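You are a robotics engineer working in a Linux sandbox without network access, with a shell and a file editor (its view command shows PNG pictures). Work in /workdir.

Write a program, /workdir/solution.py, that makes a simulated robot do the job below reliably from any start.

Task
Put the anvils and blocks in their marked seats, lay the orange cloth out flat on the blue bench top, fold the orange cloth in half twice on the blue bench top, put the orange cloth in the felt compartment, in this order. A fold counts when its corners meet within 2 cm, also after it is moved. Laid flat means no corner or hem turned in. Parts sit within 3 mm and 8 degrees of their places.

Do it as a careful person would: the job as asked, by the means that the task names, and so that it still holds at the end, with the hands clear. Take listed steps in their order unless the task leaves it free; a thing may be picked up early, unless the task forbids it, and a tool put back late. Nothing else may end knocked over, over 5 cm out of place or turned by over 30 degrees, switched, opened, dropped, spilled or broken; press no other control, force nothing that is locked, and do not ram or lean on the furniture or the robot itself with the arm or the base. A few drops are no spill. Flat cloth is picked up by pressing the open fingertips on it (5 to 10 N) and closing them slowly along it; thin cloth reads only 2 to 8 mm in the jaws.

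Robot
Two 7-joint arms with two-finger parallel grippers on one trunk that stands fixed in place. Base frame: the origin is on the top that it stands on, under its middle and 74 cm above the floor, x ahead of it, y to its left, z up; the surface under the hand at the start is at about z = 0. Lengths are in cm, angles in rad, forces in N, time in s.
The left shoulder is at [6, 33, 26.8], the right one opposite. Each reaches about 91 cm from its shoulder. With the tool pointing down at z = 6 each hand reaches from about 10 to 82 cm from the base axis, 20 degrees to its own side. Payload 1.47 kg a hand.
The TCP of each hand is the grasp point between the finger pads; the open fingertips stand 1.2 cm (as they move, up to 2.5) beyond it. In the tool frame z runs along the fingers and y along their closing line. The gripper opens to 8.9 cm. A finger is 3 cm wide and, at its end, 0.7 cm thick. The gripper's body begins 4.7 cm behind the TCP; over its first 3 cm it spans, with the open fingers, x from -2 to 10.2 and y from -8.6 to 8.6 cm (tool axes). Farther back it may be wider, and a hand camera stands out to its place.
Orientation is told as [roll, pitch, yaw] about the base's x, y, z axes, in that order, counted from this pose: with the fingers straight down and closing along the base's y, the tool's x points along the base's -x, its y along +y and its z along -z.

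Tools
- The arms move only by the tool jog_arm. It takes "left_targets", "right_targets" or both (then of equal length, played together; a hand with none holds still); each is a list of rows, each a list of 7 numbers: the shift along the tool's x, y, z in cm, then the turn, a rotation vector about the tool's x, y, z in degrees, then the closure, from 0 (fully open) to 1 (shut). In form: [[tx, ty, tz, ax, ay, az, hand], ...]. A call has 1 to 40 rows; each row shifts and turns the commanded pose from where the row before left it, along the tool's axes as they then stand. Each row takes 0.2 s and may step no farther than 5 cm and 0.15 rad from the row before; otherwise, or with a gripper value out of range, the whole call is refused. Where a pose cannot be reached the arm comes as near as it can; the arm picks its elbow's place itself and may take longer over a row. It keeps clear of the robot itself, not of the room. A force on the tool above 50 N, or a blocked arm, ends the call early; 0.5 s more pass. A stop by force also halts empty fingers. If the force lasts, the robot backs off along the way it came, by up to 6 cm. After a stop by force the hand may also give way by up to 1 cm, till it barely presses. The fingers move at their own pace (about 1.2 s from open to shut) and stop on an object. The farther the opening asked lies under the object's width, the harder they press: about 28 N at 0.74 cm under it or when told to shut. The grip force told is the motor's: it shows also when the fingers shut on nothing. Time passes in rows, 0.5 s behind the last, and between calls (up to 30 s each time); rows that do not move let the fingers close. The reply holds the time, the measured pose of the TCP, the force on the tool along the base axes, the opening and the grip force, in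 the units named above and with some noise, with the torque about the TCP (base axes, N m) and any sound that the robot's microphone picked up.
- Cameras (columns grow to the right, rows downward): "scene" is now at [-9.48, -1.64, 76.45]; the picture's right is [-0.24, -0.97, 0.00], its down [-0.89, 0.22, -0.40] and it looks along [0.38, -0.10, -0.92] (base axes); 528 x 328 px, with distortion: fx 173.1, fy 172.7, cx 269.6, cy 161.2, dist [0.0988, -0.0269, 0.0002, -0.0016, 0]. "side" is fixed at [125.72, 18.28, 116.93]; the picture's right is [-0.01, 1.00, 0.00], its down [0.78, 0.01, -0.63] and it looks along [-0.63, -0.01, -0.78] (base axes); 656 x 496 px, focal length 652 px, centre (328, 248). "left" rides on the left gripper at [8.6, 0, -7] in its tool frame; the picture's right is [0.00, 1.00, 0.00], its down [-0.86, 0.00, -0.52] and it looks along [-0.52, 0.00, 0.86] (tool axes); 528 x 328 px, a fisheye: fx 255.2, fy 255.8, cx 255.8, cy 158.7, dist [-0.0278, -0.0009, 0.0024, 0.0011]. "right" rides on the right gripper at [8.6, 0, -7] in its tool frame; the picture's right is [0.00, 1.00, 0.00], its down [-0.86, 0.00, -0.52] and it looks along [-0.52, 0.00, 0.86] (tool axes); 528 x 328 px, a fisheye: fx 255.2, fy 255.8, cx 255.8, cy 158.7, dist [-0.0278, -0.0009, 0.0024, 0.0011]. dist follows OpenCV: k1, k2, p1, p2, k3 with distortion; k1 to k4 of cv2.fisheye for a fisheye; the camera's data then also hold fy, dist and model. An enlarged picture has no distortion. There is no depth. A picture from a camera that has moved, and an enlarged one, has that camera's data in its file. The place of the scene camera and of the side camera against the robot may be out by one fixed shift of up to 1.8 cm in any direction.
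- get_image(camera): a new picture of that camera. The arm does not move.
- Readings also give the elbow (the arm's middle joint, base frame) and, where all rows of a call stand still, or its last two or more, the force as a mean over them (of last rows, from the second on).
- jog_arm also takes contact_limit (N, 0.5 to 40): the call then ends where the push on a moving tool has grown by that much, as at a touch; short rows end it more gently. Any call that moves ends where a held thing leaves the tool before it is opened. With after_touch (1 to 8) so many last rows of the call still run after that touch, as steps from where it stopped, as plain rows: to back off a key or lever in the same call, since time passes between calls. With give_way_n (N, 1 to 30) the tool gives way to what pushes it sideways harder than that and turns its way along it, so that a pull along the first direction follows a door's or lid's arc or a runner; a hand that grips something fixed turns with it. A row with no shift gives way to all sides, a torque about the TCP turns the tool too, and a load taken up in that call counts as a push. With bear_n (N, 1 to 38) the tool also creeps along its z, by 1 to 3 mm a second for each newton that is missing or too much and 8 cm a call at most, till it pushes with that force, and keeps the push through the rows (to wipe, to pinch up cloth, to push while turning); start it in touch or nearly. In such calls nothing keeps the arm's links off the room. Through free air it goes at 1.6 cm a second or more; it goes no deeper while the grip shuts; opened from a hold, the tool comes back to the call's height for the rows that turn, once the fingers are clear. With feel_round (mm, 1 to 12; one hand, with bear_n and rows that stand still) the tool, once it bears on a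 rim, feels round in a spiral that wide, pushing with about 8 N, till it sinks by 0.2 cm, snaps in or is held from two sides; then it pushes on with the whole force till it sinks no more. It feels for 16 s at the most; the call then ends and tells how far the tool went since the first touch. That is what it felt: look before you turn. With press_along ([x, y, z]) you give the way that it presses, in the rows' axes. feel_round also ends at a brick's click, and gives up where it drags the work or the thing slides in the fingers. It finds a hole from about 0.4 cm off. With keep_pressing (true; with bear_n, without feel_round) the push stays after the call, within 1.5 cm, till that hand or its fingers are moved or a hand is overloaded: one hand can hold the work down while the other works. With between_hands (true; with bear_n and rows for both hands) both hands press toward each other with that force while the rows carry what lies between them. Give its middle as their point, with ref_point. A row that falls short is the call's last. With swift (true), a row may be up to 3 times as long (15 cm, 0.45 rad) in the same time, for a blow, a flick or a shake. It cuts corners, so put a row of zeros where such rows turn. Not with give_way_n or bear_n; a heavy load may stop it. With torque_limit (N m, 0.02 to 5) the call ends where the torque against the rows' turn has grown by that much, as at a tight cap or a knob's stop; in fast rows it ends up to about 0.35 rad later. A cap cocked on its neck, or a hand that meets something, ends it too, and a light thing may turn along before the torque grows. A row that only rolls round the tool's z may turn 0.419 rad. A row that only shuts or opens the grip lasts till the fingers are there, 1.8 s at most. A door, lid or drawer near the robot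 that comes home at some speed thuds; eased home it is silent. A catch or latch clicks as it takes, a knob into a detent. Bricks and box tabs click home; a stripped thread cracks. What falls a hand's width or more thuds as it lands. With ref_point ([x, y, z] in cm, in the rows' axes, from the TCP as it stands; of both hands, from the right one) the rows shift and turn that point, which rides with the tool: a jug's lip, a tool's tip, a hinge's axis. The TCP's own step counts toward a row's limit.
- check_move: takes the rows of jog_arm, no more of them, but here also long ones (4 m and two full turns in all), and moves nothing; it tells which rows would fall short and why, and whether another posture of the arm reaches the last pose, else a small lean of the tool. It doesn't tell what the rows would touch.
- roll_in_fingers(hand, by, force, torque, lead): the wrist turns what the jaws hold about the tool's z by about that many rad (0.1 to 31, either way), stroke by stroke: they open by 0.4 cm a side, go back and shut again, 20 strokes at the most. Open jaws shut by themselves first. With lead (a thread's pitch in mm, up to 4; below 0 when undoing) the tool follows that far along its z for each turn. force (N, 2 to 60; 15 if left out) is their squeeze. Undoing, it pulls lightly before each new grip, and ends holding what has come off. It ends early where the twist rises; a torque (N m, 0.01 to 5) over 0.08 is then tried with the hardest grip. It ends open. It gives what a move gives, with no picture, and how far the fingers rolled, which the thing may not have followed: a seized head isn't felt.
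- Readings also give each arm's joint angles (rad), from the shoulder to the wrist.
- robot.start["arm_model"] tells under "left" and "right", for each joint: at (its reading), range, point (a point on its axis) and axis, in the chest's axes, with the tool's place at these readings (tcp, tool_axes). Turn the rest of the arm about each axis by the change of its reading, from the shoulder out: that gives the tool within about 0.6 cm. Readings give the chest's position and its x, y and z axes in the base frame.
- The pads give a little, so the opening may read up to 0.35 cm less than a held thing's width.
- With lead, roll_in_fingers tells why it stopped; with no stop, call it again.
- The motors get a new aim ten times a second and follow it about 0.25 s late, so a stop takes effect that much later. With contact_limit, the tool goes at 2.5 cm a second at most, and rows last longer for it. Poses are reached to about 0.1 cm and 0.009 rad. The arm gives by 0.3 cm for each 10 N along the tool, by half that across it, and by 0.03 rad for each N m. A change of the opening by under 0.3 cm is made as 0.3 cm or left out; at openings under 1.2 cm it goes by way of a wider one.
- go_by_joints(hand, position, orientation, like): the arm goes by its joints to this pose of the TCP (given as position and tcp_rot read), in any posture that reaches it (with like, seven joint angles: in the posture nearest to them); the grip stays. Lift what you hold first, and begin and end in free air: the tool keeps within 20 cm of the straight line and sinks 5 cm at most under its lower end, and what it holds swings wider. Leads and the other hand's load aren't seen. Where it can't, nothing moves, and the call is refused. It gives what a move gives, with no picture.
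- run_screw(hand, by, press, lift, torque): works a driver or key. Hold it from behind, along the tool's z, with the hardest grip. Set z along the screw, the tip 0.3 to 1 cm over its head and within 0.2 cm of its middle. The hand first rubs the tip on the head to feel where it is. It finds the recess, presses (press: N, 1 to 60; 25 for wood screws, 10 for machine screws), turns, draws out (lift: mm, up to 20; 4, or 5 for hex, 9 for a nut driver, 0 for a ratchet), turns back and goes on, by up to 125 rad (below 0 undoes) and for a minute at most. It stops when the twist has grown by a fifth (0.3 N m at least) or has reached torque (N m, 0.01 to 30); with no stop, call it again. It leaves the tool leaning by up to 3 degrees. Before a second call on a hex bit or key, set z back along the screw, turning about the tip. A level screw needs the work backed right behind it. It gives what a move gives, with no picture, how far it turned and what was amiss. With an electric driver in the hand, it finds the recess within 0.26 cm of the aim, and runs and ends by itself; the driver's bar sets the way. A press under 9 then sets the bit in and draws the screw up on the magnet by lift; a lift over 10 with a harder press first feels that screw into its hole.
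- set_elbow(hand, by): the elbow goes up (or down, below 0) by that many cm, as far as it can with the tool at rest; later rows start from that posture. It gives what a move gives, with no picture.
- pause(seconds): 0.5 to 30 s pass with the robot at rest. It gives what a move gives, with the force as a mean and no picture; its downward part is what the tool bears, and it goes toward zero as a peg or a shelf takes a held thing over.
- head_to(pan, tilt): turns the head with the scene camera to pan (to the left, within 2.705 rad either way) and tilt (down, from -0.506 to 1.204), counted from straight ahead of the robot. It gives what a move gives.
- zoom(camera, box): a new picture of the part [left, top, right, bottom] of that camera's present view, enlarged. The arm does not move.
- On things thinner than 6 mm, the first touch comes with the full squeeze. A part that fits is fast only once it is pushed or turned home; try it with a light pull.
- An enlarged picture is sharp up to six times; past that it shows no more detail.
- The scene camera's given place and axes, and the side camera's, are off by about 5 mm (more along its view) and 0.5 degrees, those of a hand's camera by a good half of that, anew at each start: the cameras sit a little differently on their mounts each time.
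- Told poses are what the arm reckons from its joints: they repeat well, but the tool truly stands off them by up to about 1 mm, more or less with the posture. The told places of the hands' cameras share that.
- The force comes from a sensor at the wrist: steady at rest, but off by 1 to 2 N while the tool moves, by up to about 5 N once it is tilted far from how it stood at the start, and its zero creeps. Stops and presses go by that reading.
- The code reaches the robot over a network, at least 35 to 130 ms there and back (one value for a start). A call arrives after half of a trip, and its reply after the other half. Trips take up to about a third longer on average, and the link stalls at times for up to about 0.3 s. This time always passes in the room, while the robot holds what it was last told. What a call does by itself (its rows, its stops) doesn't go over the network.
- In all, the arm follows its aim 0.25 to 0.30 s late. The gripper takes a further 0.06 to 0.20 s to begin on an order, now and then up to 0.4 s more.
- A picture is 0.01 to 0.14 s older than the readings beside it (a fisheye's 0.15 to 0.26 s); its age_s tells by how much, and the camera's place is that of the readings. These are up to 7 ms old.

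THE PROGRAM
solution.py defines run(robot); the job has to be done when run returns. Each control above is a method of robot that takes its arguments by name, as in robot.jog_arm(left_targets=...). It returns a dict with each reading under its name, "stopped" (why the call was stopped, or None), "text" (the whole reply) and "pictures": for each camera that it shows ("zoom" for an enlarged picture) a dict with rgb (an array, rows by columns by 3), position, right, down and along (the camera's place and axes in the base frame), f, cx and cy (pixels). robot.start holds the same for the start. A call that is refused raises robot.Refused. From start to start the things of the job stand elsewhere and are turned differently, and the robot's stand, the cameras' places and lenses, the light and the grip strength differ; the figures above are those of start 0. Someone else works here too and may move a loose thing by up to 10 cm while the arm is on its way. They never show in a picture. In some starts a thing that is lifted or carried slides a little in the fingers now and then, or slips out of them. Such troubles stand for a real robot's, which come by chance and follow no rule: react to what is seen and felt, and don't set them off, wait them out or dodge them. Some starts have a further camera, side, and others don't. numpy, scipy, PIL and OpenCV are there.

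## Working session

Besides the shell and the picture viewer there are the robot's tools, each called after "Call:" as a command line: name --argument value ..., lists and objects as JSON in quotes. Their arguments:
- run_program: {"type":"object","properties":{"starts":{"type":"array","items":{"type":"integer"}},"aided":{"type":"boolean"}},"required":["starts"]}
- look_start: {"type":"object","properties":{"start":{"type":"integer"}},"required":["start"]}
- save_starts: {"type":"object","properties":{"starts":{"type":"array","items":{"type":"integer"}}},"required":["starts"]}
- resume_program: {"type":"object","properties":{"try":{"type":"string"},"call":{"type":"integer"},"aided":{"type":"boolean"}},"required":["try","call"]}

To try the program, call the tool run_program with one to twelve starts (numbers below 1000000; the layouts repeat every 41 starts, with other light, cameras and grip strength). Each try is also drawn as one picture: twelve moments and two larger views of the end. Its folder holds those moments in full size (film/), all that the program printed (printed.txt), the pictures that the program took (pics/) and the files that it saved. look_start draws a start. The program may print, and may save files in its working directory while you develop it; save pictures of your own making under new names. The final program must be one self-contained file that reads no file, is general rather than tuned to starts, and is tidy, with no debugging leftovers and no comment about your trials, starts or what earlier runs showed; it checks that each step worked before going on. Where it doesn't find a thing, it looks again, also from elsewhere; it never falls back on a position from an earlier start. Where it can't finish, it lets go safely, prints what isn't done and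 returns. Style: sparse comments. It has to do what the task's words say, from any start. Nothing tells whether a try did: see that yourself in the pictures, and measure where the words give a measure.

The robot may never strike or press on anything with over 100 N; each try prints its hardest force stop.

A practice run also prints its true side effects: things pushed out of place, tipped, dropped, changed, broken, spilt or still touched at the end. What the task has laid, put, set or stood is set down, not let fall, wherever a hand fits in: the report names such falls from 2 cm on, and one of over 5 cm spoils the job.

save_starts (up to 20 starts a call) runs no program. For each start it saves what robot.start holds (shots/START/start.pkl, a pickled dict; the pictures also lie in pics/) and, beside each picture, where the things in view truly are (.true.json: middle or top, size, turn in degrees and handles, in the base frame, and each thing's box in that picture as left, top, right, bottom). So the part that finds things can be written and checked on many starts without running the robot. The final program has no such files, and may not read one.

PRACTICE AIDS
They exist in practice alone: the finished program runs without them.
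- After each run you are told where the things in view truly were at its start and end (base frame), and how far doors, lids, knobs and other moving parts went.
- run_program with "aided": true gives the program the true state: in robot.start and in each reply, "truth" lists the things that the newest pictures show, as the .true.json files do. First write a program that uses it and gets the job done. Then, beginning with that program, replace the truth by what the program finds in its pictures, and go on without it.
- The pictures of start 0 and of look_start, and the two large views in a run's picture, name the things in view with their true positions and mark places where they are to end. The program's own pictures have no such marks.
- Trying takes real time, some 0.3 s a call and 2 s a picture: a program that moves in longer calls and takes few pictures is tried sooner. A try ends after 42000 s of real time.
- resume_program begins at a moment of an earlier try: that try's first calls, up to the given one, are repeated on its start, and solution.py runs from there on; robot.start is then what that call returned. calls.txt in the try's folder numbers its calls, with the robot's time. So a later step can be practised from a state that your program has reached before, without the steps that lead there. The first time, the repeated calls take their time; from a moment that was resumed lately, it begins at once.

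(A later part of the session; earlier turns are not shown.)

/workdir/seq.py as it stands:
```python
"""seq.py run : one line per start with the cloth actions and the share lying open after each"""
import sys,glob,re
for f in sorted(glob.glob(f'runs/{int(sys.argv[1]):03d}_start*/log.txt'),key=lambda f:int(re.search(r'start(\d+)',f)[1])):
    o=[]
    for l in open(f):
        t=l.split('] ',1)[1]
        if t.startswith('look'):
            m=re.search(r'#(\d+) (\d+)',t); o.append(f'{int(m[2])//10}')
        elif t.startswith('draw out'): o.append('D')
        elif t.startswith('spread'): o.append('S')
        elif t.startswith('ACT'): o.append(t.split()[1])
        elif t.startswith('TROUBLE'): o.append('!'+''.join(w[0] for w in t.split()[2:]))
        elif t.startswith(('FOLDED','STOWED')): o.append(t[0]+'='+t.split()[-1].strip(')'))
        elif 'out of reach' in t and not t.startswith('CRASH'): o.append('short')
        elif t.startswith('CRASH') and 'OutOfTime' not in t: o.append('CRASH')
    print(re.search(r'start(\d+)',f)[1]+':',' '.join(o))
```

```bash
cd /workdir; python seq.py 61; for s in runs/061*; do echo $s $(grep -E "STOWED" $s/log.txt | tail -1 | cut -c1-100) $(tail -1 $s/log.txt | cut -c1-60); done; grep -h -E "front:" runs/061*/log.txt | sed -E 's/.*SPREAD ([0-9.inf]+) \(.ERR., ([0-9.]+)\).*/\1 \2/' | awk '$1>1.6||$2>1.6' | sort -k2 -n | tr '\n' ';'
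```

```text
821: 21 D 44 R+ 45 R+ !fdnctc 44 R- 78 He 91 He 94 He 97 f1 S S 49 F=0.66 f2 49 F=0.62 i S 25 F=1.24 st 25 F=1.0 S 25 F=1.09 S=1.09 DONE
828: 21 D 34 R+ 45 R- 87 He 96 f1 S S i S S !ccdnm 45 R- 44 R+ 43 R- 44 R+ 28 D !fdnctc 28 D 29 D !fdnctc 30 D 28 R- 65 R+ 90 i 90 He 91 He 91 91 He 92 i 96 He 96 He 96 i 96 f1 S S 49 F=2.01 f2 49 F=1.94 i S 24 F=2.8 st 24 F=2.8 S i S 25 F=2.28 S=2.28 DONE
830: 20 D 32 R- 64 R+e 93 He 83 He !fdnctc 91 91 He 77 He 85 He 97 i 98 f1 S S 48 F=1.33 f2 49 F=1.25 i S 25 F=0.81 st 25 F=0.88 S 25 F=1.57 S=1.57 DONE
833: 22 D 34 R- 55 R+ 86 H- 93 He 94 He 89 He 89 He 96 f1 S S 48 F=2.53 f2 48 F=2.38 48 F=2.81 49 F=3.04 49 F=3.17 !rhdnctcc 49 R+ 44 R- 50 R+ 63 R- 93 i i 96 H- 93 i i 96 He 94 i 96 He 90 90 He 95 f1 S S 49 F=0.81 f2 49 F=0.7 i S i S !ccdnm 23 D !fdnctc 22 D !fdnctc 22 D 23 D 44 R- !fdnctc 43 D 27 D 33 R- 47 R+ 63 R- 91 i 94 He 92 i i 93 He 89 i 91 He 87 He 96 f1 S S 49 F=0.73 f2 50 F=0.79 i S 25 F=1.32 st 25 F=1.3 S 22 F=0.63 !cldnle 24 D 44 R+ 43 R- 44 D 34 R+ 63 R- !fdnctc 63 R- !fdnctc 62 R- 74 He 81 H- 94 f1 S S 49 F=0.63 f2 49 F=0.83 i S 25 F=1.51 st 25 F=1.41 S 25 F=1.45 S=1.45 DONE
834: 29 D !fdnctc 30 D !fdnctc 30 D 35 R+ 52 R- 92 i 94 He 96 f1 S S 46 F=3.11 !cldnle 46 R- 48 R+ 43 R- 49 R+ 56 R+ 91 i 92 H- 93 f1 S S 48 F=1.28 f2 48 F=1.21 i S 24 F=1.01 !cldnle 24 D 26 D 48 R- 91 i 93 He 82 He 79 He 88 He 92 i 93 He 84 He 80 D 58 R+ 86 He 95 f1 S S i S S 49 F=2.65 f2 49 F=2.75 i S i S !ccdnm 25 D 34 R- 50 R+ 85 He 85 H- 89 He 93 93 He 94 He 95 f1 S S 48 F=0.65 f2 49 F=0.73 i S 25 F=1.34 st 25 F=1.33 S 25 F=1.05 S=1.05 DONE
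837: 23 D 34 R+ 82 H- 91 i 94 He 97 f1 S S i S S !ccdnm 45 R- 91 He 96 f1 S S i S S !ccdnm 48 R- 44 R+ 58 R- 96 i 97 He 92 He 97 f1 S S 45 F=0.86 f2 45 F=0.95 i short S 23 F=1.23 st 22 F=1.45 S 23 F=1.66 !cldnle 25 D 41 R- 44 D 56 D 40 R+ 87 He 84 He 92 i 93 He 92 i 93 He 84 He 96 f1 S S i S S !ccdnm 49 R- 92 i 93 f1 S S i S S !ccdnm 48 R- 47 R+e 57 R- 60 R+ 76 H- 90 i 94 He 96 i 97 f1 S S 47 F=0.93 f2 49 F=0.95 i S 25 F=1.12 st 25 F=1.12 S 25 F=1.08 S=1.08 DONE
838: 22 D 39 R+ 44 R- 71 R+e 93 He 91 He 93 He 96 f1 S S 48 F=1.36 f2 48 F=1.3 i S 25 F=0.62 st 25 F=0.45 S 25 F=1.14 S=1.14 DONE
839: 19 D 34 D 35 R- 70 R+e 89 H- 88 He 87 He 95 i 96 f1 S S 47 F=0.85 f2 48 F=0.86 i S 25 F=1.06 st 25 F=1.14 S 25 F=1.38 S=1.38 DONE
840: !vadnsitf !wnfwtgtva !wnfwtgtva !bbdnsitf short !vawnf !vawnf !wnfwtgtva !wnfwtgtva !wnfwtgtva !wnfwtgtva CRASH DONE
844: 21 D 30 R- 45 R+e 93 f1 S S 49 F=0.62 f2 49 F=0.66 i S 25 F=0.79 st 25 F=0.79 S 24 F=0.81 S=0.81 DONE
845: 22 D 31 R- 51 R+ 53 D 36 R+ 56 R- 74 He 86 He 85 He 93 i 96 He 82 He 80 He 95 i 96 f1 re re re !cfewnls 87 He 77 He 92 i 95 He 96 i 97 He 94 94 He 96 i 97 f1 S S 48 F=0.58 f2 49 F=0.5 i S 24 F=0.41 st 24 F=0.51 S 24 F=1.18 S=1.18 DONE
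847: 22 D 25 R- 43 R+ 57 R- 88 He 89 89 He 90 i 93 f1 S S 49 F=0.54 f2 49 F=0.54 i S 24 F=1.43 st 24 F=1.37 S i S 24 F=1.93 S=1.93 DONE
runs/061_start821 [632 2493] STOWED: [9.49 8.4 1.8 ] ('ERR', 1.09) [640 2502] ACT: DONE ('ERR', 1.09)
runs/061_start828 [1188 4155] STOWED: [9.63 8.53 1.8 ] ('ERR', 2.28) [1196 4162] ACT: DONE ('ERR', 2.28)
runs/061_start830 [699 2807] STOWED: [9. 8.72 1.8 ] ('ERR', 1.57) [707 2815] ACT: DONE ('ERR', 1.57)
runs/061_start833 [2327 7931] STOWED: [9.79 8.4 1.8 ] ('ERR', 1.45) [2335 7938] ACT: DONE ('ERR', 1.45)
runs/061_start834 [1836 6417] STOWED: [9.07 8.75 1.8 ] ('ERR', 1.05) [1845 6423] ACT: DONE ('ERR', 1.05)
runs/061_start837 [1894 6444] STOWED: [9.31 8.87 1.8 ] ('ERR', 1.08) [1903 6451] ACT: DONE ('ERR', 1.08)
runs/061_start838 [613 2564] STOWED: [9.23 8.47 1.8 ] ('ERR', 1.14) [621 2572] ACT: DONE ('ERR', 1.14)
runs/061_start839 [618 2637] STOWED: [8.89 8.55 1.8 ] ('ERR', 1.38) [626 2644] ACT: DONE ('ERR', 1.38)
runs/061_start840 [1363 2307] ACT: DONE ('ERR', 18.26)
runs/061_start844 [504 2021] STOWED: [9.19 8.65 1.8 ] ('ERR', 0.81) [513 2030] ACT: DONE ('ERR', 0.81)
runs/061_start845 [1162 4289] STOWED: [8.7 8.13 1.8 ] ('ERR', 1.18) [1170 4296] ACT: DONE ('ERR', 1.18)
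runs/061_start847 [632 2673] STOWED: [8.66 8.46 1.8 ] ('ERR', 1.93) [640 2680] ACT: DONE ('ERR', 1.93)
inf 0.89;inf 0.94;2.37 1.42;3.30 1.54;5.95 1.55;1.61 1.57;0.00 1.63;4.38 1.63;1.69 1.66;1.87 1.87;1.81 1.93;0.00 2.01;0.36 2.01;0.94 2.28;2.29 2.28;0.00 2.42;2.50 2.42;0.00 2.53;0.89 2.53;0.63 2.65;1.75 2.65;0.00 2.66;2.45 2.66;0.00 2.69;2.63 2.69;1.14 2.71;2.43 2.71;1.26 2.73;2.01 2.73;2.29 2.73;0.63 2.77;1.92 2.77;0.71 2.8;2.10 2.83;0.00 2.98;2.88 2.98;0.00 3.11;1.47 3.11;
```

```bash
cd /workdir; grep -v -E " (jog|check|candidate|calibrated):" runs/061_start840/log.txt | cut -c1-260 | head -70
```

```text
[48 121] found: #1 ('fla', ([ 12.48, -22.52,   1.66]), 3) ('bra', ([  3.  , -18.1 ,   2.01]), 1) ('ste', ([-12.37, -22.94,   1.62]), 18) ('vee', ([ -3.88, -21.01,   3.39]), 6)
[48 121] seat error: flat anvil [ 20.48 -12.12  -2.29] [2.68 0.  ]
[48 137] plan: flat anvil right -1.31 -1.31 2.00 9044 [2.68 0.  ] 4.00 [ -8.   -10.4    3.95]
[67 141] confirm: #2 flat anvil shift [ 0.08 -0.03 -0.1 ] turn [-0.34 -1.12  0.25] 0.84 seen-true [ 0.01  0.02 -0.12] tilt 3.39 0 yaw 168.00
[73 149] gripped: flat anvil 4.00 4.00 [-0.2  0.   0.1]
[78 157] seat row: #3 flat anvil shift [ 0.06  0.06 -0.06] turn [ 0.  0. -0.] 0.90
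[78 157] in hand: #4 flat anvil shift [ 0.03 -0.08 -0.08] turn [0.3  0.08 0.  ] 0.85 seen-true [ 0.07 -0.1   0.02] tilt 0.47 3 yaw 157.00
[81 162] lowered: [ 0.05 -0.04  1.83] [-0.5 -0.3 -1.6] 3.96
[86 171] eased: [ 0.02 -0.01 -0.4 ] [-0.6 -0.3 -1.8]
[88 176] lowered: [0.1  0.   0.06] [-2.4 -1.2  5.9] 3.96
[94 184] seat row: #5 flat anvil shift [ 0.06  0.08 -0.04] turn [0.   0.   0.18] 0.92
[94 184] seated: #6 flat anvil shift [-0.03  0.25 -0.3 ] turn [-0.01  0.14  0.05] 0.89 seen-true [-0.03  0.21 -0.39] tilt 0.14 0 yaw 158.00
[94 184] seat error: flat anvil [0.04 0.02 0.03] [0.14 0.  ]
[94 184] seat error: vee anvil [ -1.28 -10.61  -0.91] [  5.65 -55.35]
[94 184] plan: vee anvil right -1.29 -1.30 2.00 2950 [5.65 0.  ] 3.40 [ -2.6 -10.4   4.3]
[101 191] confirm: #7 vee anvil shift [-0.06  0.1   0.1 ] turn [-0.45  0.6   0.21] 0.89 seen-true [-0.03  0.11  0.05] tilt 5.72 6 yaw -10.00
[108 200] gripped: vee anvil 3.35 3.40 [-0.1 -0.3  1. ]
[111 205] TROUBLE: the vee anvil did not stay in the fingers
[126 245] found: #8 ('fla', ([ -7.96, -10.38,   3.98]), 0) ('bra', ([  2.94, -18.1 ,   2.02]), 1) ('ste', ([-12.45, -22.92,   1.6 ]), 18)
[166 304] found: #9 ('fla', ([ -7.96, -10.38,   3.98]), 0) ('bra', ([  2.95, -18.1 ,   2.  ]), 1) ('ste', ([-12.45, -22.93,   1.6 ]), 18) ('vee', ([-8.26, 13.46,  1.29]), 134)
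[166 304] seat error: vee anvil [-5.66 23.86 -3.01] [133.88   6.88]
[166 305] TROUBLE: there was no free way to grip the vee anvil
[204 372] found: #10 ('fla', ([ -7.96, -10.38,   3.98]), 0) ('bra', ([  2.94, -18.13,   2.  ]), 1) ('ste', ([-12.46, -22.9 ,   1.66]), 17)
[250 440] found: #11 ('fla', ([ -7.96, -10.38,   3.98]), 0) ('bra', ([  2.96, -18.1 ,   2.  ]), 0) ('ste', ([-12.45, -22.93,   1.59]), 18) ('vee', ([-8.6 , 13.44,  1.29]), 134)
[250 440] seat error: vee anvil [-6.   23.84 -3.01] [134.47  12.21]
[286 473] drag: vee anvil [[-8.6  13.74  3.34] |  [-8.59 14.94  3.34] |  [-8.59 15.94  3.34]] [-0.07  0.03  0.87] [-0.5 -0.7  1.4]
[288 475] TROUBLE: there was no free way to grip the vee anvil
[288 475] seat error: steel block [-15.25 -12.78  -2.81] [ 17.98 -58.56]
[288 475] plan: steel block right -0.81 -0.81 2.00 91 [17.98  0.  ] 3.20 [  2.8  -10.15   4.4 ]
[292 480] confirm: #12 steel block shift [0.03 0.1  0.09] turn [ 2.85 -1.58 -0.43] 0.91 seen-true [0.09 0.13 0.12] tilt 18.95 18 yaw 167.00
[299 488] gripped: steel block 3.20 3.20 [ 0.1 -0.2  1. ]
[306 497] seat row: #13 steel block shift [-0.    0.07 -0.15] turn [ 0.   0.  -0.2] 0.87
[306 498] in hand: #14 steel block shift [-0.02  0.07 -0.37] turn [ 0.02  0.02 -0.  ] 0.90 seen-true [-0.02  0.08 -0.11] tilt 0.30 0 yaw 45.00
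[309 503] lowered: [0.07 0.06 0.09] [-0.1 -0.2 -1.8] 3.20
[315 509] seat row: #15 steel block shift [ 0.05  0.02 -0.03] turn [ 0.    0.   -0.01] 0.91
[315 509] seated: #16 steel block shift [-0.04  0.12 -0.2 ] turn [ 0.56  0.22 -0.05] 0.92 seen-true [-0.1   0.1  -0.22] tilt 0.60 0 yaw 45.00
[315 509] seat error: steel block [ 0.05 -0.01 -0.  ] [ 0.6  -0.06]
[315 509] seat error: brass block [-5.04 -7.95 -2.4 ] [ 0.41 -0.32]
[315 509] plan: brass block right -1.16 -1.16 2.00 174 [0. 0.] 3.20 [  8.   -10.15   4.4 ]
[318 512] confirm: #17 brass block shift [-0.04  0.08 -0.28] turn [-0.13  0.12  0.21] 0.90 seen-true [-0.09  0.15 -0.26] tilt 0.18 0 yaw 45.00
[325 520] gripped: brass block 3.20 3.20 [0.3 0.2 0.4]
[329 524] TROUBLE: the brass block did not stay in the fingers
[348 563] found: #18 ('fla', ([ -7.96, -10.38,   3.98]), 0) ('ste', ([  2.85, -10.16,   4.4 ]), 1) ('bra', ([  3.48, -18.33,   1.98]), 1) ('vee', ([-8.28, 13.28,  1.5 ]), 142)
[348 563] seat error: brass block [-4.52 -8.18 -2.42] [  0.54 -20.97]
[348 576] plan: brass block right -1.16 -1.16 2.00 174 [0. 0.] 3.20 [  8.   -10.15   4.4 ]
[373 584] confirm: #19 brass block shift [ 0.04 -0.05 -0.16] turn [-1.1   0.32 -0.25] 0.93 seen-true [ 0.01 -0.07 -0.16] tilt 1.14 0 yaw 24.00
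[379 590] gripped: brass block 3.20 3.20 [0.3 0.2 0.1]
[383 595] seat row: #20 brass block shift [-0.04  0.04  0.05] turn [0.   0.   0.34] 0.84
[383 595] in hand: #21 brass block shift [ 0.05 -0.1  -0.23] turn [-1.06 -1.07 -0.01] 0.90 seen-true [-0.01 -0.08 -0.21] tilt 1.51 1 yaw 45.00
[386 600] lowered: [0.   0.07 0.39] [-0.1  0.  -2.1] 3.20
[391 607] eased: [-0.01 -0.04 -0.04] [-1.3 -1.9  6.5]
[392 609] lowered: [-0.02 -0.04  0.28] [-0.1 -0.2 -2. ] 3.20
[398 615] seat row: #22 brass block shift [-0.02  0.12  0.07] turn [0.   0.   0.04] 0.88
[398 615] seated: #23 brass block shift [-0.05  0.1   0.4 ] turn [ 3.49  4.81 -0.12] 0.85 seen-true [-0.03  0.07  0.16] tilt 5.94 9 yaw 46.00
[398 615] seat error: brass block [ 0.02 -0.1   0.06] [ 5.94 -0.08]
[412 659] found: #24 ('fla', ([ -7.96, -10.38,   3.98]), 0) ('ste', ([  2.85, -10.16,   4.4 ]), 1) ('bra', ([  8.05, -10.  ,   4.69]), 9)
[412 659] seat error: brass block [0.05 0.15 0.29] [9.33 0.69]
[412 678] plan: brass block right -0.88 -1.14 2.00 174 [16.83  7.5 ] 3.20 [  8.   -10.15   4.4 ]
[447 686] confirm: #25 brass block shift [0.01 0.02 0.09] turn [-0.73 -0.26 -0.31] 0.92 seen-true [-0.    0.01  0.09] tilt 8.67 9 yaw 46.00
[454 694] gripped: brass block 3.20 3.20 [-0.5 -0.7  1.6]
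[457 698] seat row: #26 brass block shift [-0.05  0.04  0.09] turn [0.   0.   0.18] 0.87
[457 698] in hand: #27 brass block shift [-0.02  0.03  0.03] turn [-0.24 -0.24 -0.  ] 0.90 seen-true [-0.06  0.01 -0.09] tilt 0.33 1 yaw 45.00
[460 702] lowered: [ 0.05  0.02 -0.09] [-0.4  0.3  1.2] 3.20
[466 710] seat row: #28 brass block shift [-0.03  0.05  0.1 ] turn [0. 0. 0.] 0.92
[466 710] seated: #29 brass block shift [-0.    0.03 -0.01] turn [-1.33 -0.11  0.01] 0.88 seen-true [-0.08  0.04  0.09] tilt 1.34 0 yaw 46.00
[466 710] seat error: brass block [ 0.02  0.02 -0.01] [ 1.34 -0.  ]
[481 761] found: #30 ('fla', ([ -7.96, -10.38,   3.98]), 0) ('ste', ([  2.85, -10.16,   4.4 ]), 1) ('bra', ([  8.02, -10.13,   4.39]), 1)
[532 832] found: #31 ('fla', ([ -7.96, -10.38,   3.98]), 0) ('ste', ([  2.85, -10.16,   4.4 ]), 1) ('bra', ([  8.02, -10.13,   4.39]), 1)
[572 867] reposed: right [0.41, 0.08, 0.194, 1.831, -0.017, 1.232, 0.01] None
[582 916] found: #32 ('fla', ([ -7.96, -10.38,   3.98]), 0) ('ste', ([  2.85, -10.16,   4.4 ]), 1) ('bra', ([  8.02, -10.13,   4.39]), 1)
```

View /workdir/runs/061_start840/film.png

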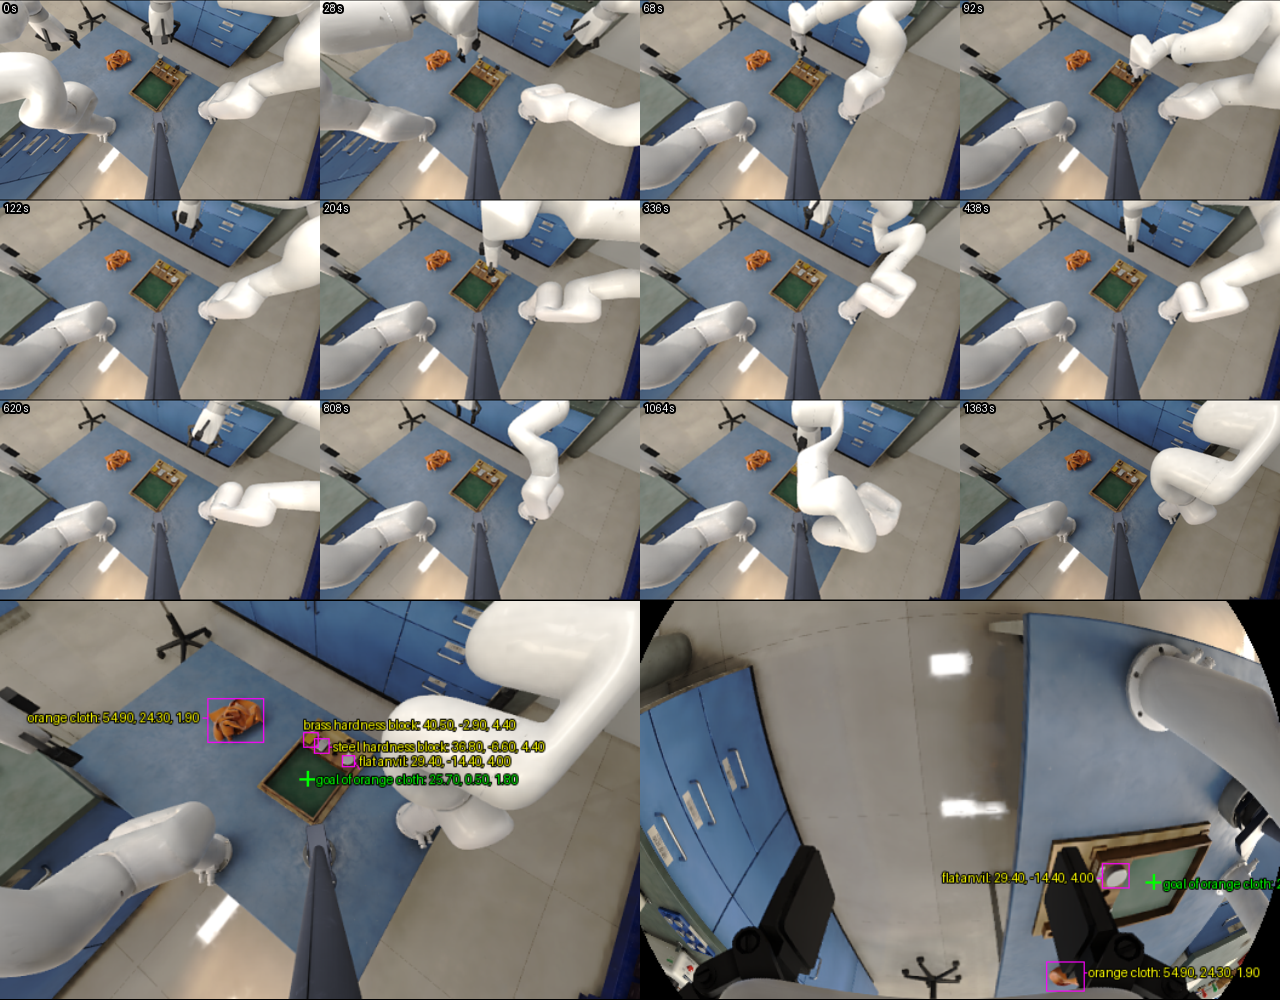

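```bash
cd /workdir; grep -E "^\[(10[0-9]|11[0-9]|32[0-9]|33[0-2]) " runs/061_start840/log.txt | cut -c1-260; sed -n 28,46p runs/061_start840/calls.txt | cut -c1-260; grep -h "leaves\|left the\|slip" runs/0*/log.txt | cut -c1-200 | head -30; grep -l "anvil did not stay\|block did not stay" runs/0*/log.txt
```

```text
[101 191] jog: {'right': ([ 40.23, -19.31,  11.38])}  
[101 191] confirm: #7 vee anvil shift [-0.06  0.1   0.1 ] turn [-0.45  0.6   0.21] 0.89 seen-true [-0.03  0.11  0.05] tilt 5.72 6 yaw -10.00
[102 193] jog: {'right': ([ 40.04, -19.26,  10.36])}  
[105 196] jog: {'right': ([ 39.78, -19.19,   5.78])}  
[108 200] jog: {'right': ([ 39.8 , -19.19,   5.79])}  
[108 200] gripped: vee anvil 3.35 3.40 [-0.1 -0.3  1. ]
[110 203] jog: {'right': ([ 39.32, -18.52,  10.1 ])} stopped in row 7 (right hand): the held thing left the tool; the commanded pose is now the 
[111 205] jog: {'right': ([ 39.46, -18.48,  14.1 ])}  
[111 205] TROUBLE: the vee anvil did not stay in the fingers
[114 208] jog: {'right': ([ 43.11, -18.96,  29.88])}  
[118 213] jog: {'right': ([ 45.14, -10.64,  27.26])}  
[320 514] jog: {'right': ([ 42.5 , -12.11,   9.02])}  
[322 516] jog: {'right': ([ 42.52, -12.14,   4.48])}  
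[325 520] jog: {'right': ([ 42.53, -12.13,   4.48])}  
[325 520] gripped: brass block 3.20 3.20 [0.3 0.2 0.4]
[327 523] jog: {'right': ([41.39, -6.95,  9.9 ])} stopped in row 9 (right hand): the held thing left the tool; the commanded pose is now the 
[329 524] jog: {'right': ([41.4 , -6.92, 13.9 ])}  
[329 524] TROUBLE: the brass block did not stay in the fingers
28 66.6 s jog_arm
29 66.6 s zoom
30 68.0 s jog_arm
31 70.8 s jog_arm
32 73.4 s jog_arm
33 78.0 s jog_arm
34 78.1 s zoom
35 79.8 s jog_arm
36 81.4 s jog_arm
37 85.8 s jog_arm
38 87.8 s jog_arm
39 90.6 s jog_arm
40 92.4 s jog_arm
41 93.8 s jog_arm
42 93.8 s zoom
43 94.2 s check_move
44 100.8 s jog_arm
45 100.8 s zoom
46 102.2 s jog_arm
[71 301] jog: {'left': ([54.48, -0.96, 10.74])} stopped in row 9 (left hand): the held thing left the tool; the commanded pose is now the measured one 
[205 736] jog: {'right': ([ 42.59, -11.58,  10.  ])} stopped in row 7 (right hand): the held thing left the tool; the commanded pose is now the measured one 
[123 508] jog: {'left': ([ 21.34, -23.78,  11.58])} stopped in row 7 (left hand): the held thing left the tool; the commanded pose is now the measured one 
[467 1757] jog: {'right': ([19.35, -8.24, 11.19])} stopped in row 7 (right hand): the held thing left the tool; the commanded pose is now the measured one 
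[1765 8510] jog: {'right': ([18.48, -6.66,  8.07])} stopped in row 6 (right hand): the held thing left the tool; the commanded pose is now the measured one 
[147 542] jog: {'right': ([ 38.61, -19.86,   9.51])} stopped in row 7 (right hand): the held thing left the tool; the commanded pose is now the measured one 
[195 686] jog: {'right': ([ 36.07, -14.43,   9.52])} stopped in row 10 (right hand): the held thing left the tool; the commanded pose is now the measured one 
[2008 9857] jog: {'right': ([40.55, -3.  , 10.41])} stopped in row 7 (right hand): the held thing left the tool; the commanded pose is now the measured one 
[2322 11095] jog: {'right': ([27.5 , -0.4 ,  9.01])} stopped in row 7 (right hand): the held thing left the tool; the commanded pose is now the measured one 
[76 318] jog: {'right': ([49.53, -8.1 , 10.16])} stopped in row 7 (right hand): the held thing left the tool; the commanded pose is now the measured one 
[135 522] jog: {'right': ([ 33.51, -23.2 ,  10.91])} stopped in row 8 (right hand): the held thing left the tool; the commanded pose is now the measured one 
[183 671] jog: {'right': ([ 34.91, -16.61,  11.02])} stopped in row 12 (right hand): the held thing left the tool; the commanded pose is now the measured one 
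[63 898] jog: {'left': ([66.99, 17.46, 31.6 ]), 'right': ([56.16,  5.98, 31.44])} stopped in row 12 (right hand): the held thing left the tool; the commanded pose is now the measured one 
[149 2165] jog: {'left': ([46.52, 38.47, 10.63])} stopped in row 3 (left hand): the held thing left the tool; the commanded pose is now the measured one 
[62 742] jog: {'left': ([40.05, 20.77, 24.53])} stopped in row 8 (left hand): the held thing left the tool; the commanded pose is now the measured one 
[105 1443] jog: {'right': ([36.1 , 13.99,  3.73]), 'left': ([55.01, 20.01,  3.71])} stopped in row 2 (right hand): the held thing left the tool; the commanded pose is now the measured one 
[91 1107] jog: {'right': ([42.57, 21.19,  3.62]), 'left': ([58.91, 19.84,  3.65])} stopped in row 2 (right hand): the held thing left the tool; the commanded pose is now the measured one 
[166 2269] jog: {'right': ([47.97,  8.91,  3.42]), 'left': ([59.79, 20.27,  3.33])} stopped in row 2 (right hand): the held thing left the tool; the commanded pose is now the measured one 
[116 492] jog: {'right': ([ 36.31, -14.53,  10.21])} stopped in row 7 (right hand): the held thing left the tool; the commanded pose is now the 
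[350 2289] jog: {'left': ([40.64, 12.81, 40.44])} stopped in row 19 (left hand): the held thing left the tool; the commanded pose is now the 
[68 511] jog: {'left': ([54.91,  5.5 , 42.85])} stopped in row 30 (left hand): the held thing left the tool; the commanded pose is now the 
[75 654] jog: {'left': ([40.  , 19.58, 33.08])} stopped in row 19 (left hand): the held thing left the tool; the commanded pose is now the 
[323 3675] jog: {'left': ([49.47, 21.63, 40.56])} stopped in row 14 (left hand): the held thing left the tool; the commanded pose is now the 
[204 842] jog: {'right': ([ 28.49, -30.74,  10.72])} stopped in row 6 (right hand): the held thing left the tool; the commanded pose is now the 
[262 1071] jog: {'left': ([ 28.39, -30.92,  11.31])} stopped in row 7 (left hand): the held thing left the tool; the commanded pose is now the  
[507 2967] jog: {'left': ([70.09, 17.07, 35.31]), 'right': ([51.3 , -2.49, 35.39])} stopped in row 1 (left hand): the held thing left the tool; the commanded pose is now the  
[185 724] jog: {'right': ([ 31.84, -26.57,  10.45])} stopped in row 6 (right hand): the held thing left the tool; the commanded pose is now the 
[152 638] jog: {'right': ([ 33.85, -19.28,  10.86])} stopped in row 8 (right hand): the held thing left the tool; the commanded pose is now the 
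[225 2228] jog: {'left': ([56.05,  3.02, 42.98])} stopped in row 37 (left hand): the held thing left the tool; the commanded pose is now the 
[109 880] jog: {'left': ([52.53,  5.26, 39.39])} stopped in row 6 (left hand): the held thing left the tool; the commanded pose is now the  
runs/007_start0/log.txt
runs/007_start11/log.txt
runs/007_start12/log.txt
runs/007_start2/log.txt
runs/007_start22/log.txt
runs/007_start3/log.txt
runs/007_start4/log.txt
runs/007_start9/log.txt
runs/010_start0/log.txt
runs/010_start2/log.txt
runs/010_start3/log.txt
runs/010_start4/log.txt
runs/035_start43/log.txt
runs/037_start108/log.txt
runs/037_start82/log.txt
runs/061_start840/log.txt
```

```bash
cd /workdir; for s in 828 833 834 837; do echo == $s; grep -E "front:|spreads|FOLDED|TROUBLE|ACT: (f|st)|square" runs/061_start$s/log.txt | grep -v "did not catch the cloth$" | cut -c1-200 | sed -E 's/^\[([0-9]+) [0-9]+\]/\1/' | head -48; done
```

```text
== 828
352 ACT: f1
373 square: 0.64 -1.12
389 spreads: [0. 0.]
389 front: #30 left SPREAD 0.00 ('ERR', 2.69) ([[14.4, -4.2, 0.1], [45.9, -6.2, 0.1], [46.3, -6.3, 0.2], [16.9, -5.3, 0.1]], 2.1, 0.47)
389 spreads: [2.54 2.63]
389 front: #31 right SPREAD 2.63 ('ERR', 2.69) ([[14.4, -4.2, 0.1], [45.9, -6.2, 0.1], [46.3, -6.3, 0.2], [16.9, -5.3, 0.1]], 2.1, 0.47)
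415 spreads: [0. 0.]
415 front: #32 left SPREAD 0.00 ('ERR', 2.98) ([[14.3, -4.3, 0.1], [45.9, -6.2, 0.1], [46.3, -6.3, 0.2], [16.9, -5.9, 0.1]], 2.0, 0.48)
415 spreads: [2.85 2.88]
415 front: #33 right SPREAD 2.88 ('ERR', 2.98) ([[14.3, -4.3, 0.1], [45.9, -6.2, 0.1], [46.3, -6.3, 0.2], [16.9, -5.9, 0.1]], 2.0, 0.48)
415 TROUBLE: the cloth's corners do not meet
924 ACT: f1
945 square: 0.39 -1.18
961 spreads: [0.36 0.36]
961 front: #56 left SPREAD 0.36 ('ERR', 2.01) ([[16.1, -5.9, 0.1], [47.3, -6.2, 0.1], [47.4, -6.0, 0.3], [17.4, -4.4, 0.2]], 1.1, 0.52)
961 spreads: [0. 0.]
961 front: #57 right SPREAD 0.00 ('ERR', 2.01) ([[16.1, -5.9, 0.1], [47.3, -6.2, 0.1], [47.4, -6.0, 0.3], [17.4, -4.4, 0.2]], 1.1, 0.52)
968 FOLDED: ('ERR', 2.01)
968 ACT: f2
981 FOLDED: ('ERR', 1.94)
1076 spreads: [0.67 0.61 0.71 0.69]
1076 front: #65 right SPREAD 0.71 ('ERR', 2.8) ([[27.9, 7.8, 0.1], [28.1, 8.3, 0.4], [27.6, 8.6, 0.1], [29.6, 6.7, 0.1]], 2.5, 0.25)
1087 FOLDED: ('ERR', 2.8)
1087 ACT: st
1101 FOLDED: ('ERR', 2.8)
1154 spreads: [2.01 0.83 0.88 2.29]
1154 front: #69 right SPREAD 2.29 ('ERR', 2.28) ([[7.0, -3.9, 1.9], [6.5, -3.7, 2.3], [6.9, -4.4, 2.0], [5.8, -2.4, 2.0]], 4.0, 0.26)
1176 spreads: [0.79 0.87 0.94 0.92]
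1176 front: #70 right SPREAD 0.94 ('ERR', 2.28) ([[7.0, -3.9, 1.9], [6.5, -3.7, 2.2], [6.9, -4.4, 1.9], [5.8, -2.4, 2.0]], 4.0, 0.26)
1188 FOLDED: ('ERR', 2.28)
== 833
436 ACT: f1
457 square: 0.48 -0.13
473 spreads: [0. 0.]
473 front: #33 left SPREAD 0.00 ('ERR', 2.53) ([[47.6, -4.7, 1.0], [16.7, -6.3, 0.2], [16.0, -5.8, 0.1], [47.3, -7.1, 0.1]], 1.8, 0.5)
473 spreads: [0.89 0.82]
473 front: #34 right SPREAD 0.89 ('ERR', 2.53) ([[47.6, -4.7, 1.0], [16.7, -6.3, 0.2], [16.0, -5.8, 0.1], [47.3, -7.1, 0.1]], 1.8, 0.5)
479 FOLDED: ('ERR', 2.53)
479 ACT: f2
494 FOLDED: ('ERR', 2.38)
525 FOLDED: ('ERR', 2.81)
558 FOLDED: ('ERR', 3.04)
590 FOLDED: ('ERR', 3.17)
590 TROUBLE: the right hand did not catch the cloth's corner
893 ACT: f1
914 square: -0.31 -0.72
930 spreads: [0. 0.]
930 front: #55 left SPREAD 0.00 ('ERR', 0.81) ([[48.1, -5.6, 0.1], [47.8, -5.6, 0.1], [17.1, -6.3, 0.1], [16.6, -5.7, 0.1]], 1.8, 0.5)
930 spreads: [0.73 0.71]
930 front: #56 right SPREAD 0.73 ('ERR', 0.81) ([[48.1, -5.6, 0.1], [47.8, -5.6, 0.1], [17.1, -6.3, 0.1], [16.6, -5.7, 0.1]], 1.8, 0.5)
936 FOLDED: ('ERR', 0.81)
936 ACT: f2
950 FOLDED: ('ERR', 0.7)
1063 spreads: [1.56 1.51 1.33 5.95]
1063 front: #64 right SPREAD 5.95 ('ERR', 1.55) ([[29.4, 8.2, 0.7], [29.9, 9.0, 0.7], [29.2, 7.8, 0.1], [29.4, 7.9, 0.1]], 3.3, 0.24)
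1083 spreads: [3.3  1.51 1.29 1.49]
1083 front: #65 right SPREAD 3.30 ('ERR', 1.54) ([[29.4, 8.1, 0.6], [29.9, 9.0, 0.6], [29.2, 7.8, 0.1], [29.4, 7.9, 0.1]], 3.2, 0.24)
1083 TROUBLE: the cloth's corners do not meet
1588 ACT: f1
1609 square: 0.08 0.77
1625 spreads: [0.66 0.71]
1625 front: #86 left SPREAD 0.71 ('ERR', 0.73) ([[49.0, -6.7, 0.1], [17.9, -6.8, 0.1], [17.4, -6.4, 0.1], [48.3, -6.3, 0.2]], 1.8, 0.49)
1625 spreads: [0.65 0.64]
1625 front: #87 right SPREAD 0.65 ('ERR', 0.73) ([[49.0, -6.7, 0.1], [17.9, -6.8, 0.1], [17.4, -6.4, 0.1], [48.3, -6.3, 0.2]], 1.8, 0.49)
1633 FOLDED: ('ERR', 0.73)
1633 ACT: f2
1646 FOLDED: ('ERR', 0.79)
1729 spreads: [0. 0. 0. 0.]
1729 front: #94 right SPREAD 0.00 ('ERR', 1.32) ([[27.0, 8.3, 0.2], [27.8, 7.3, 0.1], [28.0, 7.8, 0.1], [27.7, 7.8, 0.2]], 2.3, 0.26)
1737 FOLDED: ('ERR', 1.32)
1737 ACT: st
1751 FOLDED: ('ERR', 1.3)
1806 spreads: [0. 0. 0. 0.]
1806 front: #98 right SPREAD 0.00 ('ERR', 0.63) ([[6.3, -4.3, 2.0], [6.3, -4.0, 1.9], [6.1, -4.1, 2.0], [5.8, -4.0, 2.0]], 4.3, 0.23)
1818 FOLDED: ('ERR', 0.63)
1818 TROUBLE: the cloth's layers do not lie evenly
2096 ACT: f1
2117 square: -0.02 -0.14
2133 spreads: [0.58 0.57]
== 834
354 ACT: f1
375 square: 0.37 0.85
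391 spreads: [1.34 1.47]
391 front: #32 left SPREAD 1.47 ('ERR', 3.11) ([[17.1, -6.2, 0.1], [17.4, -5.7, 0.1], [48.7, -5.0, 0.1], [45.7, -4.4, 0.2]], 2.3, 0.47)
391 spreads: [0. 0.]
391 front: #33 right SPREAD 0.00 ('ERR', 3.11) ([[17.1, -6.2, 0.1], [17.4, -5.7, 0.1], [48.7, -5.0, 0.1], [45.7, -4.4, 0.2]], 2.3, 0.47)
397 FOLDED: ('ERR', 3.11)
397 TROUBLE: the cloth's layers do not lie evenly
588 ACT: f1
608 square: 0.17 0.34
624 spreads: [0.   1.34]
624 front: #45 left SPREAD 1.34 ('ERR', 1.28) ([[47.8, -6.6, 0.1], [47.2, -5.9, 1.0], [16.6, -5.8, 0.5], [16.7, -5.9, 0.4]], 2.0, 0.5)
624 spreads: [0. 0.]
624 front: #46 right SPREAD 0.00 ('ERR', 1.28) ([[47.8, -6.6, 0.1], [47.2, -5.9, 1.0], [16.6, -5.8, 0.5], [16.7, -5.9, 0.4]], 2.0, 0.5)
631 FOLDED: ('ERR', 1.28)
631 ACT: f2
644 FOLDED: ('ERR', 1.21)
724 spreads: [0. 0. 0. 0.]
724 front: #53 right SPREAD 0.00 ('ERR', 1.01) ([[29.4, 7.7, 0.2], [29.6, 7.2, 0.2], [30.0, 6.9, 0.1], [30.0, 7.1, 0.1]], 4.2, 0.25)
732 FOLDED: ('ERR', 1.01)
732 TROUBLE: the cloth's layers do not lie evenly
1158 ACT: f1
1179 square: 0.12 -1.05
1195 spreads: [0.63 0.59]
1195 front: #72 left SPREAD 0.63 ('ERR', 2.77) ([[15.8, -6.7, 0.1], [46.8, -6.5, 0.4], [47.1, -6.0, 0.3], [17.3, -4.4, 0.2]], 1.6, 0.51)
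1195 spreads: [1.92 1.71]
1195 front: #73 right SPREAD 1.92 ('ERR', 2.77) ([[15.8, -6.7, 0.1], [46.8, -6.5, 0.4], [47.1, -6.0, 0.3], [17.3, -4.4, 0.2]], 1.6, 0.51)
1221 spreads: [0.63 0.58]
1221 front: #74 left SPREAD 0.63 ('ERR', 2.65) ([[15.8, -6.7, 0.2], [46.8, -6.5, 0.4], [47.1, -6.0, 0.3], [17.3, -4.5, 0.2]], 1.6, 0.51)
1221 spreads: [1.72 1.75]
1221 front: #75 right SPREAD 1.75 ('ERR', 2.65) ([[15.8, -6.7, 0.2], [46.8, -6.5, 0.4], [47.1, -6.0, 0.3], [17.3, -4.5, 0.2]], 1.6, 0.51)
1229 FOLDED: ('ERR', 2.65)
1229 ACT: f2
1243 FOLDED: ('ERR', 2.75)
1325 spreads: [1.9  2.1  1.81 1.95]
1325 front: #82 right SPREAD 2.10 ('ERR', 2.83) ([[29.8, 8.6, 0.1], [29.5, 7.8, 0.6], [30.1, 9.6, 0.4], [31.8, 7.4, 0.1]], 2.6, 0.27)
1346 spreads: [1.95 1.98 1.92 2.01]
1346 front: #83 right SPREAD 2.01 ('ERR', 2.73) ([[29.8, 8.6, 0.1], [29.3, 7.8, 0.7], [30.1, 9.6, 0.4], [31.7, 7.5, 0.1]], 2.6, 0.27)
1346 TROUBLE: the cloth's corners do not meet
1608 ACT: f1
1629 square: 0.13 0.85
1645 spreads: [0.41 0.33]
1645 front: #96 left SPREAD 0.41 ('ERR', 0.65) ([[16.6, -6.5, 0.3], [16.7, -5.9, 0.2], [47.7, -7.5, 0.3], [47.8, -7.3, 0.3]], 1.4, 0.51)
1645 spreads: [0. 0.]
1645 front: #97 right SPREAD 0.00 ('ERR', 0.65) ([[16.6, -6.5, 0.3], [16.7, -5.9, 0.2], [47.7, -7.5, 0.3], [47.8, -7.3, 0.3]], 1.4, 0.51)
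1651 FOLDED: ('ERR', 0.65)
1651 ACT: f2
1664 FOLDED: ('ERR', 0.73)
== 837
314 ACT: f1
334 square: 0.39 0.97
350 spreads: [4.38 1.71]
350 front: #30 left SPREAD 4.38 ('ERR', 1.63) ([[18.4, -6.1, 0.2], [18.5, -4.8, 0.1], [49.8, -7.1, 0.1], [48.6, -6.5, 1.0]], 2.6, 0.48)
350 spreads: [0. 0.]
350 front: #31 right SPREAD 0.00 ('ERR', 1.63) ([[18.4, -6.1, 0.2], [18.5, -4.8, 0.1], [49.8, -7.1, 0.1], [48.6, -6.5, 1.0]], 2.6, 0.48)
373 spreads: [2.37 2.36]
373 front: #32 left SPREAD 2.37 ('ERR', 1.42) ([[19.2, -5.9, 0.1], [19.4, -4.6, 0.1], [50.2, -9.3, 0.1], [49.5, -8.4, 1.0]], 2.5, 0.48)
373 spreads: [0. 0.]
373 front: #33 right SPREAD 0.00 ('ERR', 1.42) ([[19.2, -5.9, 0.1], [19.4, -4.6, 0.1], [50.2, -9.3, 0.1], [49.5, -8.4, 1.0]], 2.5, 0.48)
373 TROUBLE: the cloth's corners do not meet
436 ACT: f1
456 square: 0.52 0.09
473 spreads: []
473 front: #39 left SPREAD inf ('ERR', 0.89) ([[18.2, -5.6, 0.2], [18.3, -5.6, 0.1], [48.9, -11.7, 0.1], [48.7, -12.0, 0.9]], 1.5, 0.51)
473 spreads: [0. 0.]
473 front: #40 right SPREAD 0.00 ('ERR', 0.89) ([[18.2, -5.6, 0.2], [18.3, -5.6, 0.1], [48.9, -11.7, 0.1], [48.7, -12.0, 0.9]], 1.5, 0.51)
496 spreads: []
496 front: #41 left SPREAD inf ('ERR', 0.94) ([[18.2, -5.6, 0.2], [18.3, -5.6, 0.1], [49.1, -11.7, 0.1], [48.7, -12.1, 0.9]], 1.5, 0.51)
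496 spreads: [0. 0.]
496 front: #42 right SPREAD 0.00 ('ERR', 0.94) ([[18.2, -5.6, 0.2], [18.3, -5.6, 0.1], [49.1, -11.7, 0.1], [48.7, -12.1, 0.9]], 1.5, 0.51)
496 TROUBLE: the cloth's corners do not meet
665 ACT: f1
686 square: 0.22 0.22
703 spreads: [0. 0.]
703 front: #52 left SPREAD 0.00 ('ERR', 0.86) ([[48.8, -5.0, 0.1], [18.2, -7.9, 0.4], [18.0, -7.0, 0.4], [49.4, -5.4, 0.1]], 1.8, 0.48)
703 spreads: [0.92 0.89]
703 front: #53 right SPREAD 0.92 ('ERR', 0.86) ([[48.8, -5.0, 0.1], [18.2, -7.9, 0.4], [18.0, -7.0, 0.4], [49.4, -5.4, 0.1]], 1.8, 0.48)
709 FOLDED: ('ERR', 0.86)
709 ACT: f2
723 FOLDED: ('ERR', 0.95)
803 spreads: [1.05 1.21 1.28 1.18]
803 front: #60 right SPREAD 1.28 ('ERR', 1.23) ([[27.8, 9.0, 0.6], [26.7, 8.8, 0.2], [27.6, 9.3, 0.4], [27.0, 9.0, 0.8]], 3.3, 0.24)
815 FOLDED: ('ERR', 1.23)
815 ACT: st
829 FOLDED: ('ERR', 1.45)
884 spreads: [1.4  1.6  1.69 1.12]
884 front: #64 right SPREAD 1.69 ('ERR', 1.66) ([[6.0, -3.4, 2.3], [7.3, -4.3, 2.0], [6.3, -4.5, 2.1], [6.3, -3.9, 2.5]], 6.2, 0.24)
897 FOLDED: ('ERR', 1.66)
897 TROUBLE: the cloth's layers do not lie evenly
1246 ACT: f1
1268 square: 0.16 0.07
1284 spreads: [2.45 2.12]
1284 front: #81 left SPREAD 2.45 ('ERR', 2.66) ([[47.6, -4.8, 0.1], [16.8, -5.8, 1.1], [16.2, -6.3, 0.1], [47.1, -7.5, 0.1]], 1.9, 0.5)
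1284 spreads: [0. 0.]
1284 front: #82 right SPREAD 0.00 ('ERR', 2.66) ([[47.6, -4.8, 0.1], [16.8, -5.8, 1.1], [16.2, -6.3, 0.1], [47.1, -7.5, 0.1]], 1.9, 0.5)
1308 spreads: [2.5  2.24]
1308 front: #83 left SPREAD 2.50 ('ERR', 2.42) ([[48.6, -6.8, 0.2], [18.4, -6.2, 0.9], [17.7, -6.5, 0.1], [47.9, -9.2, 0.1]], 1.9, 0.51)
```

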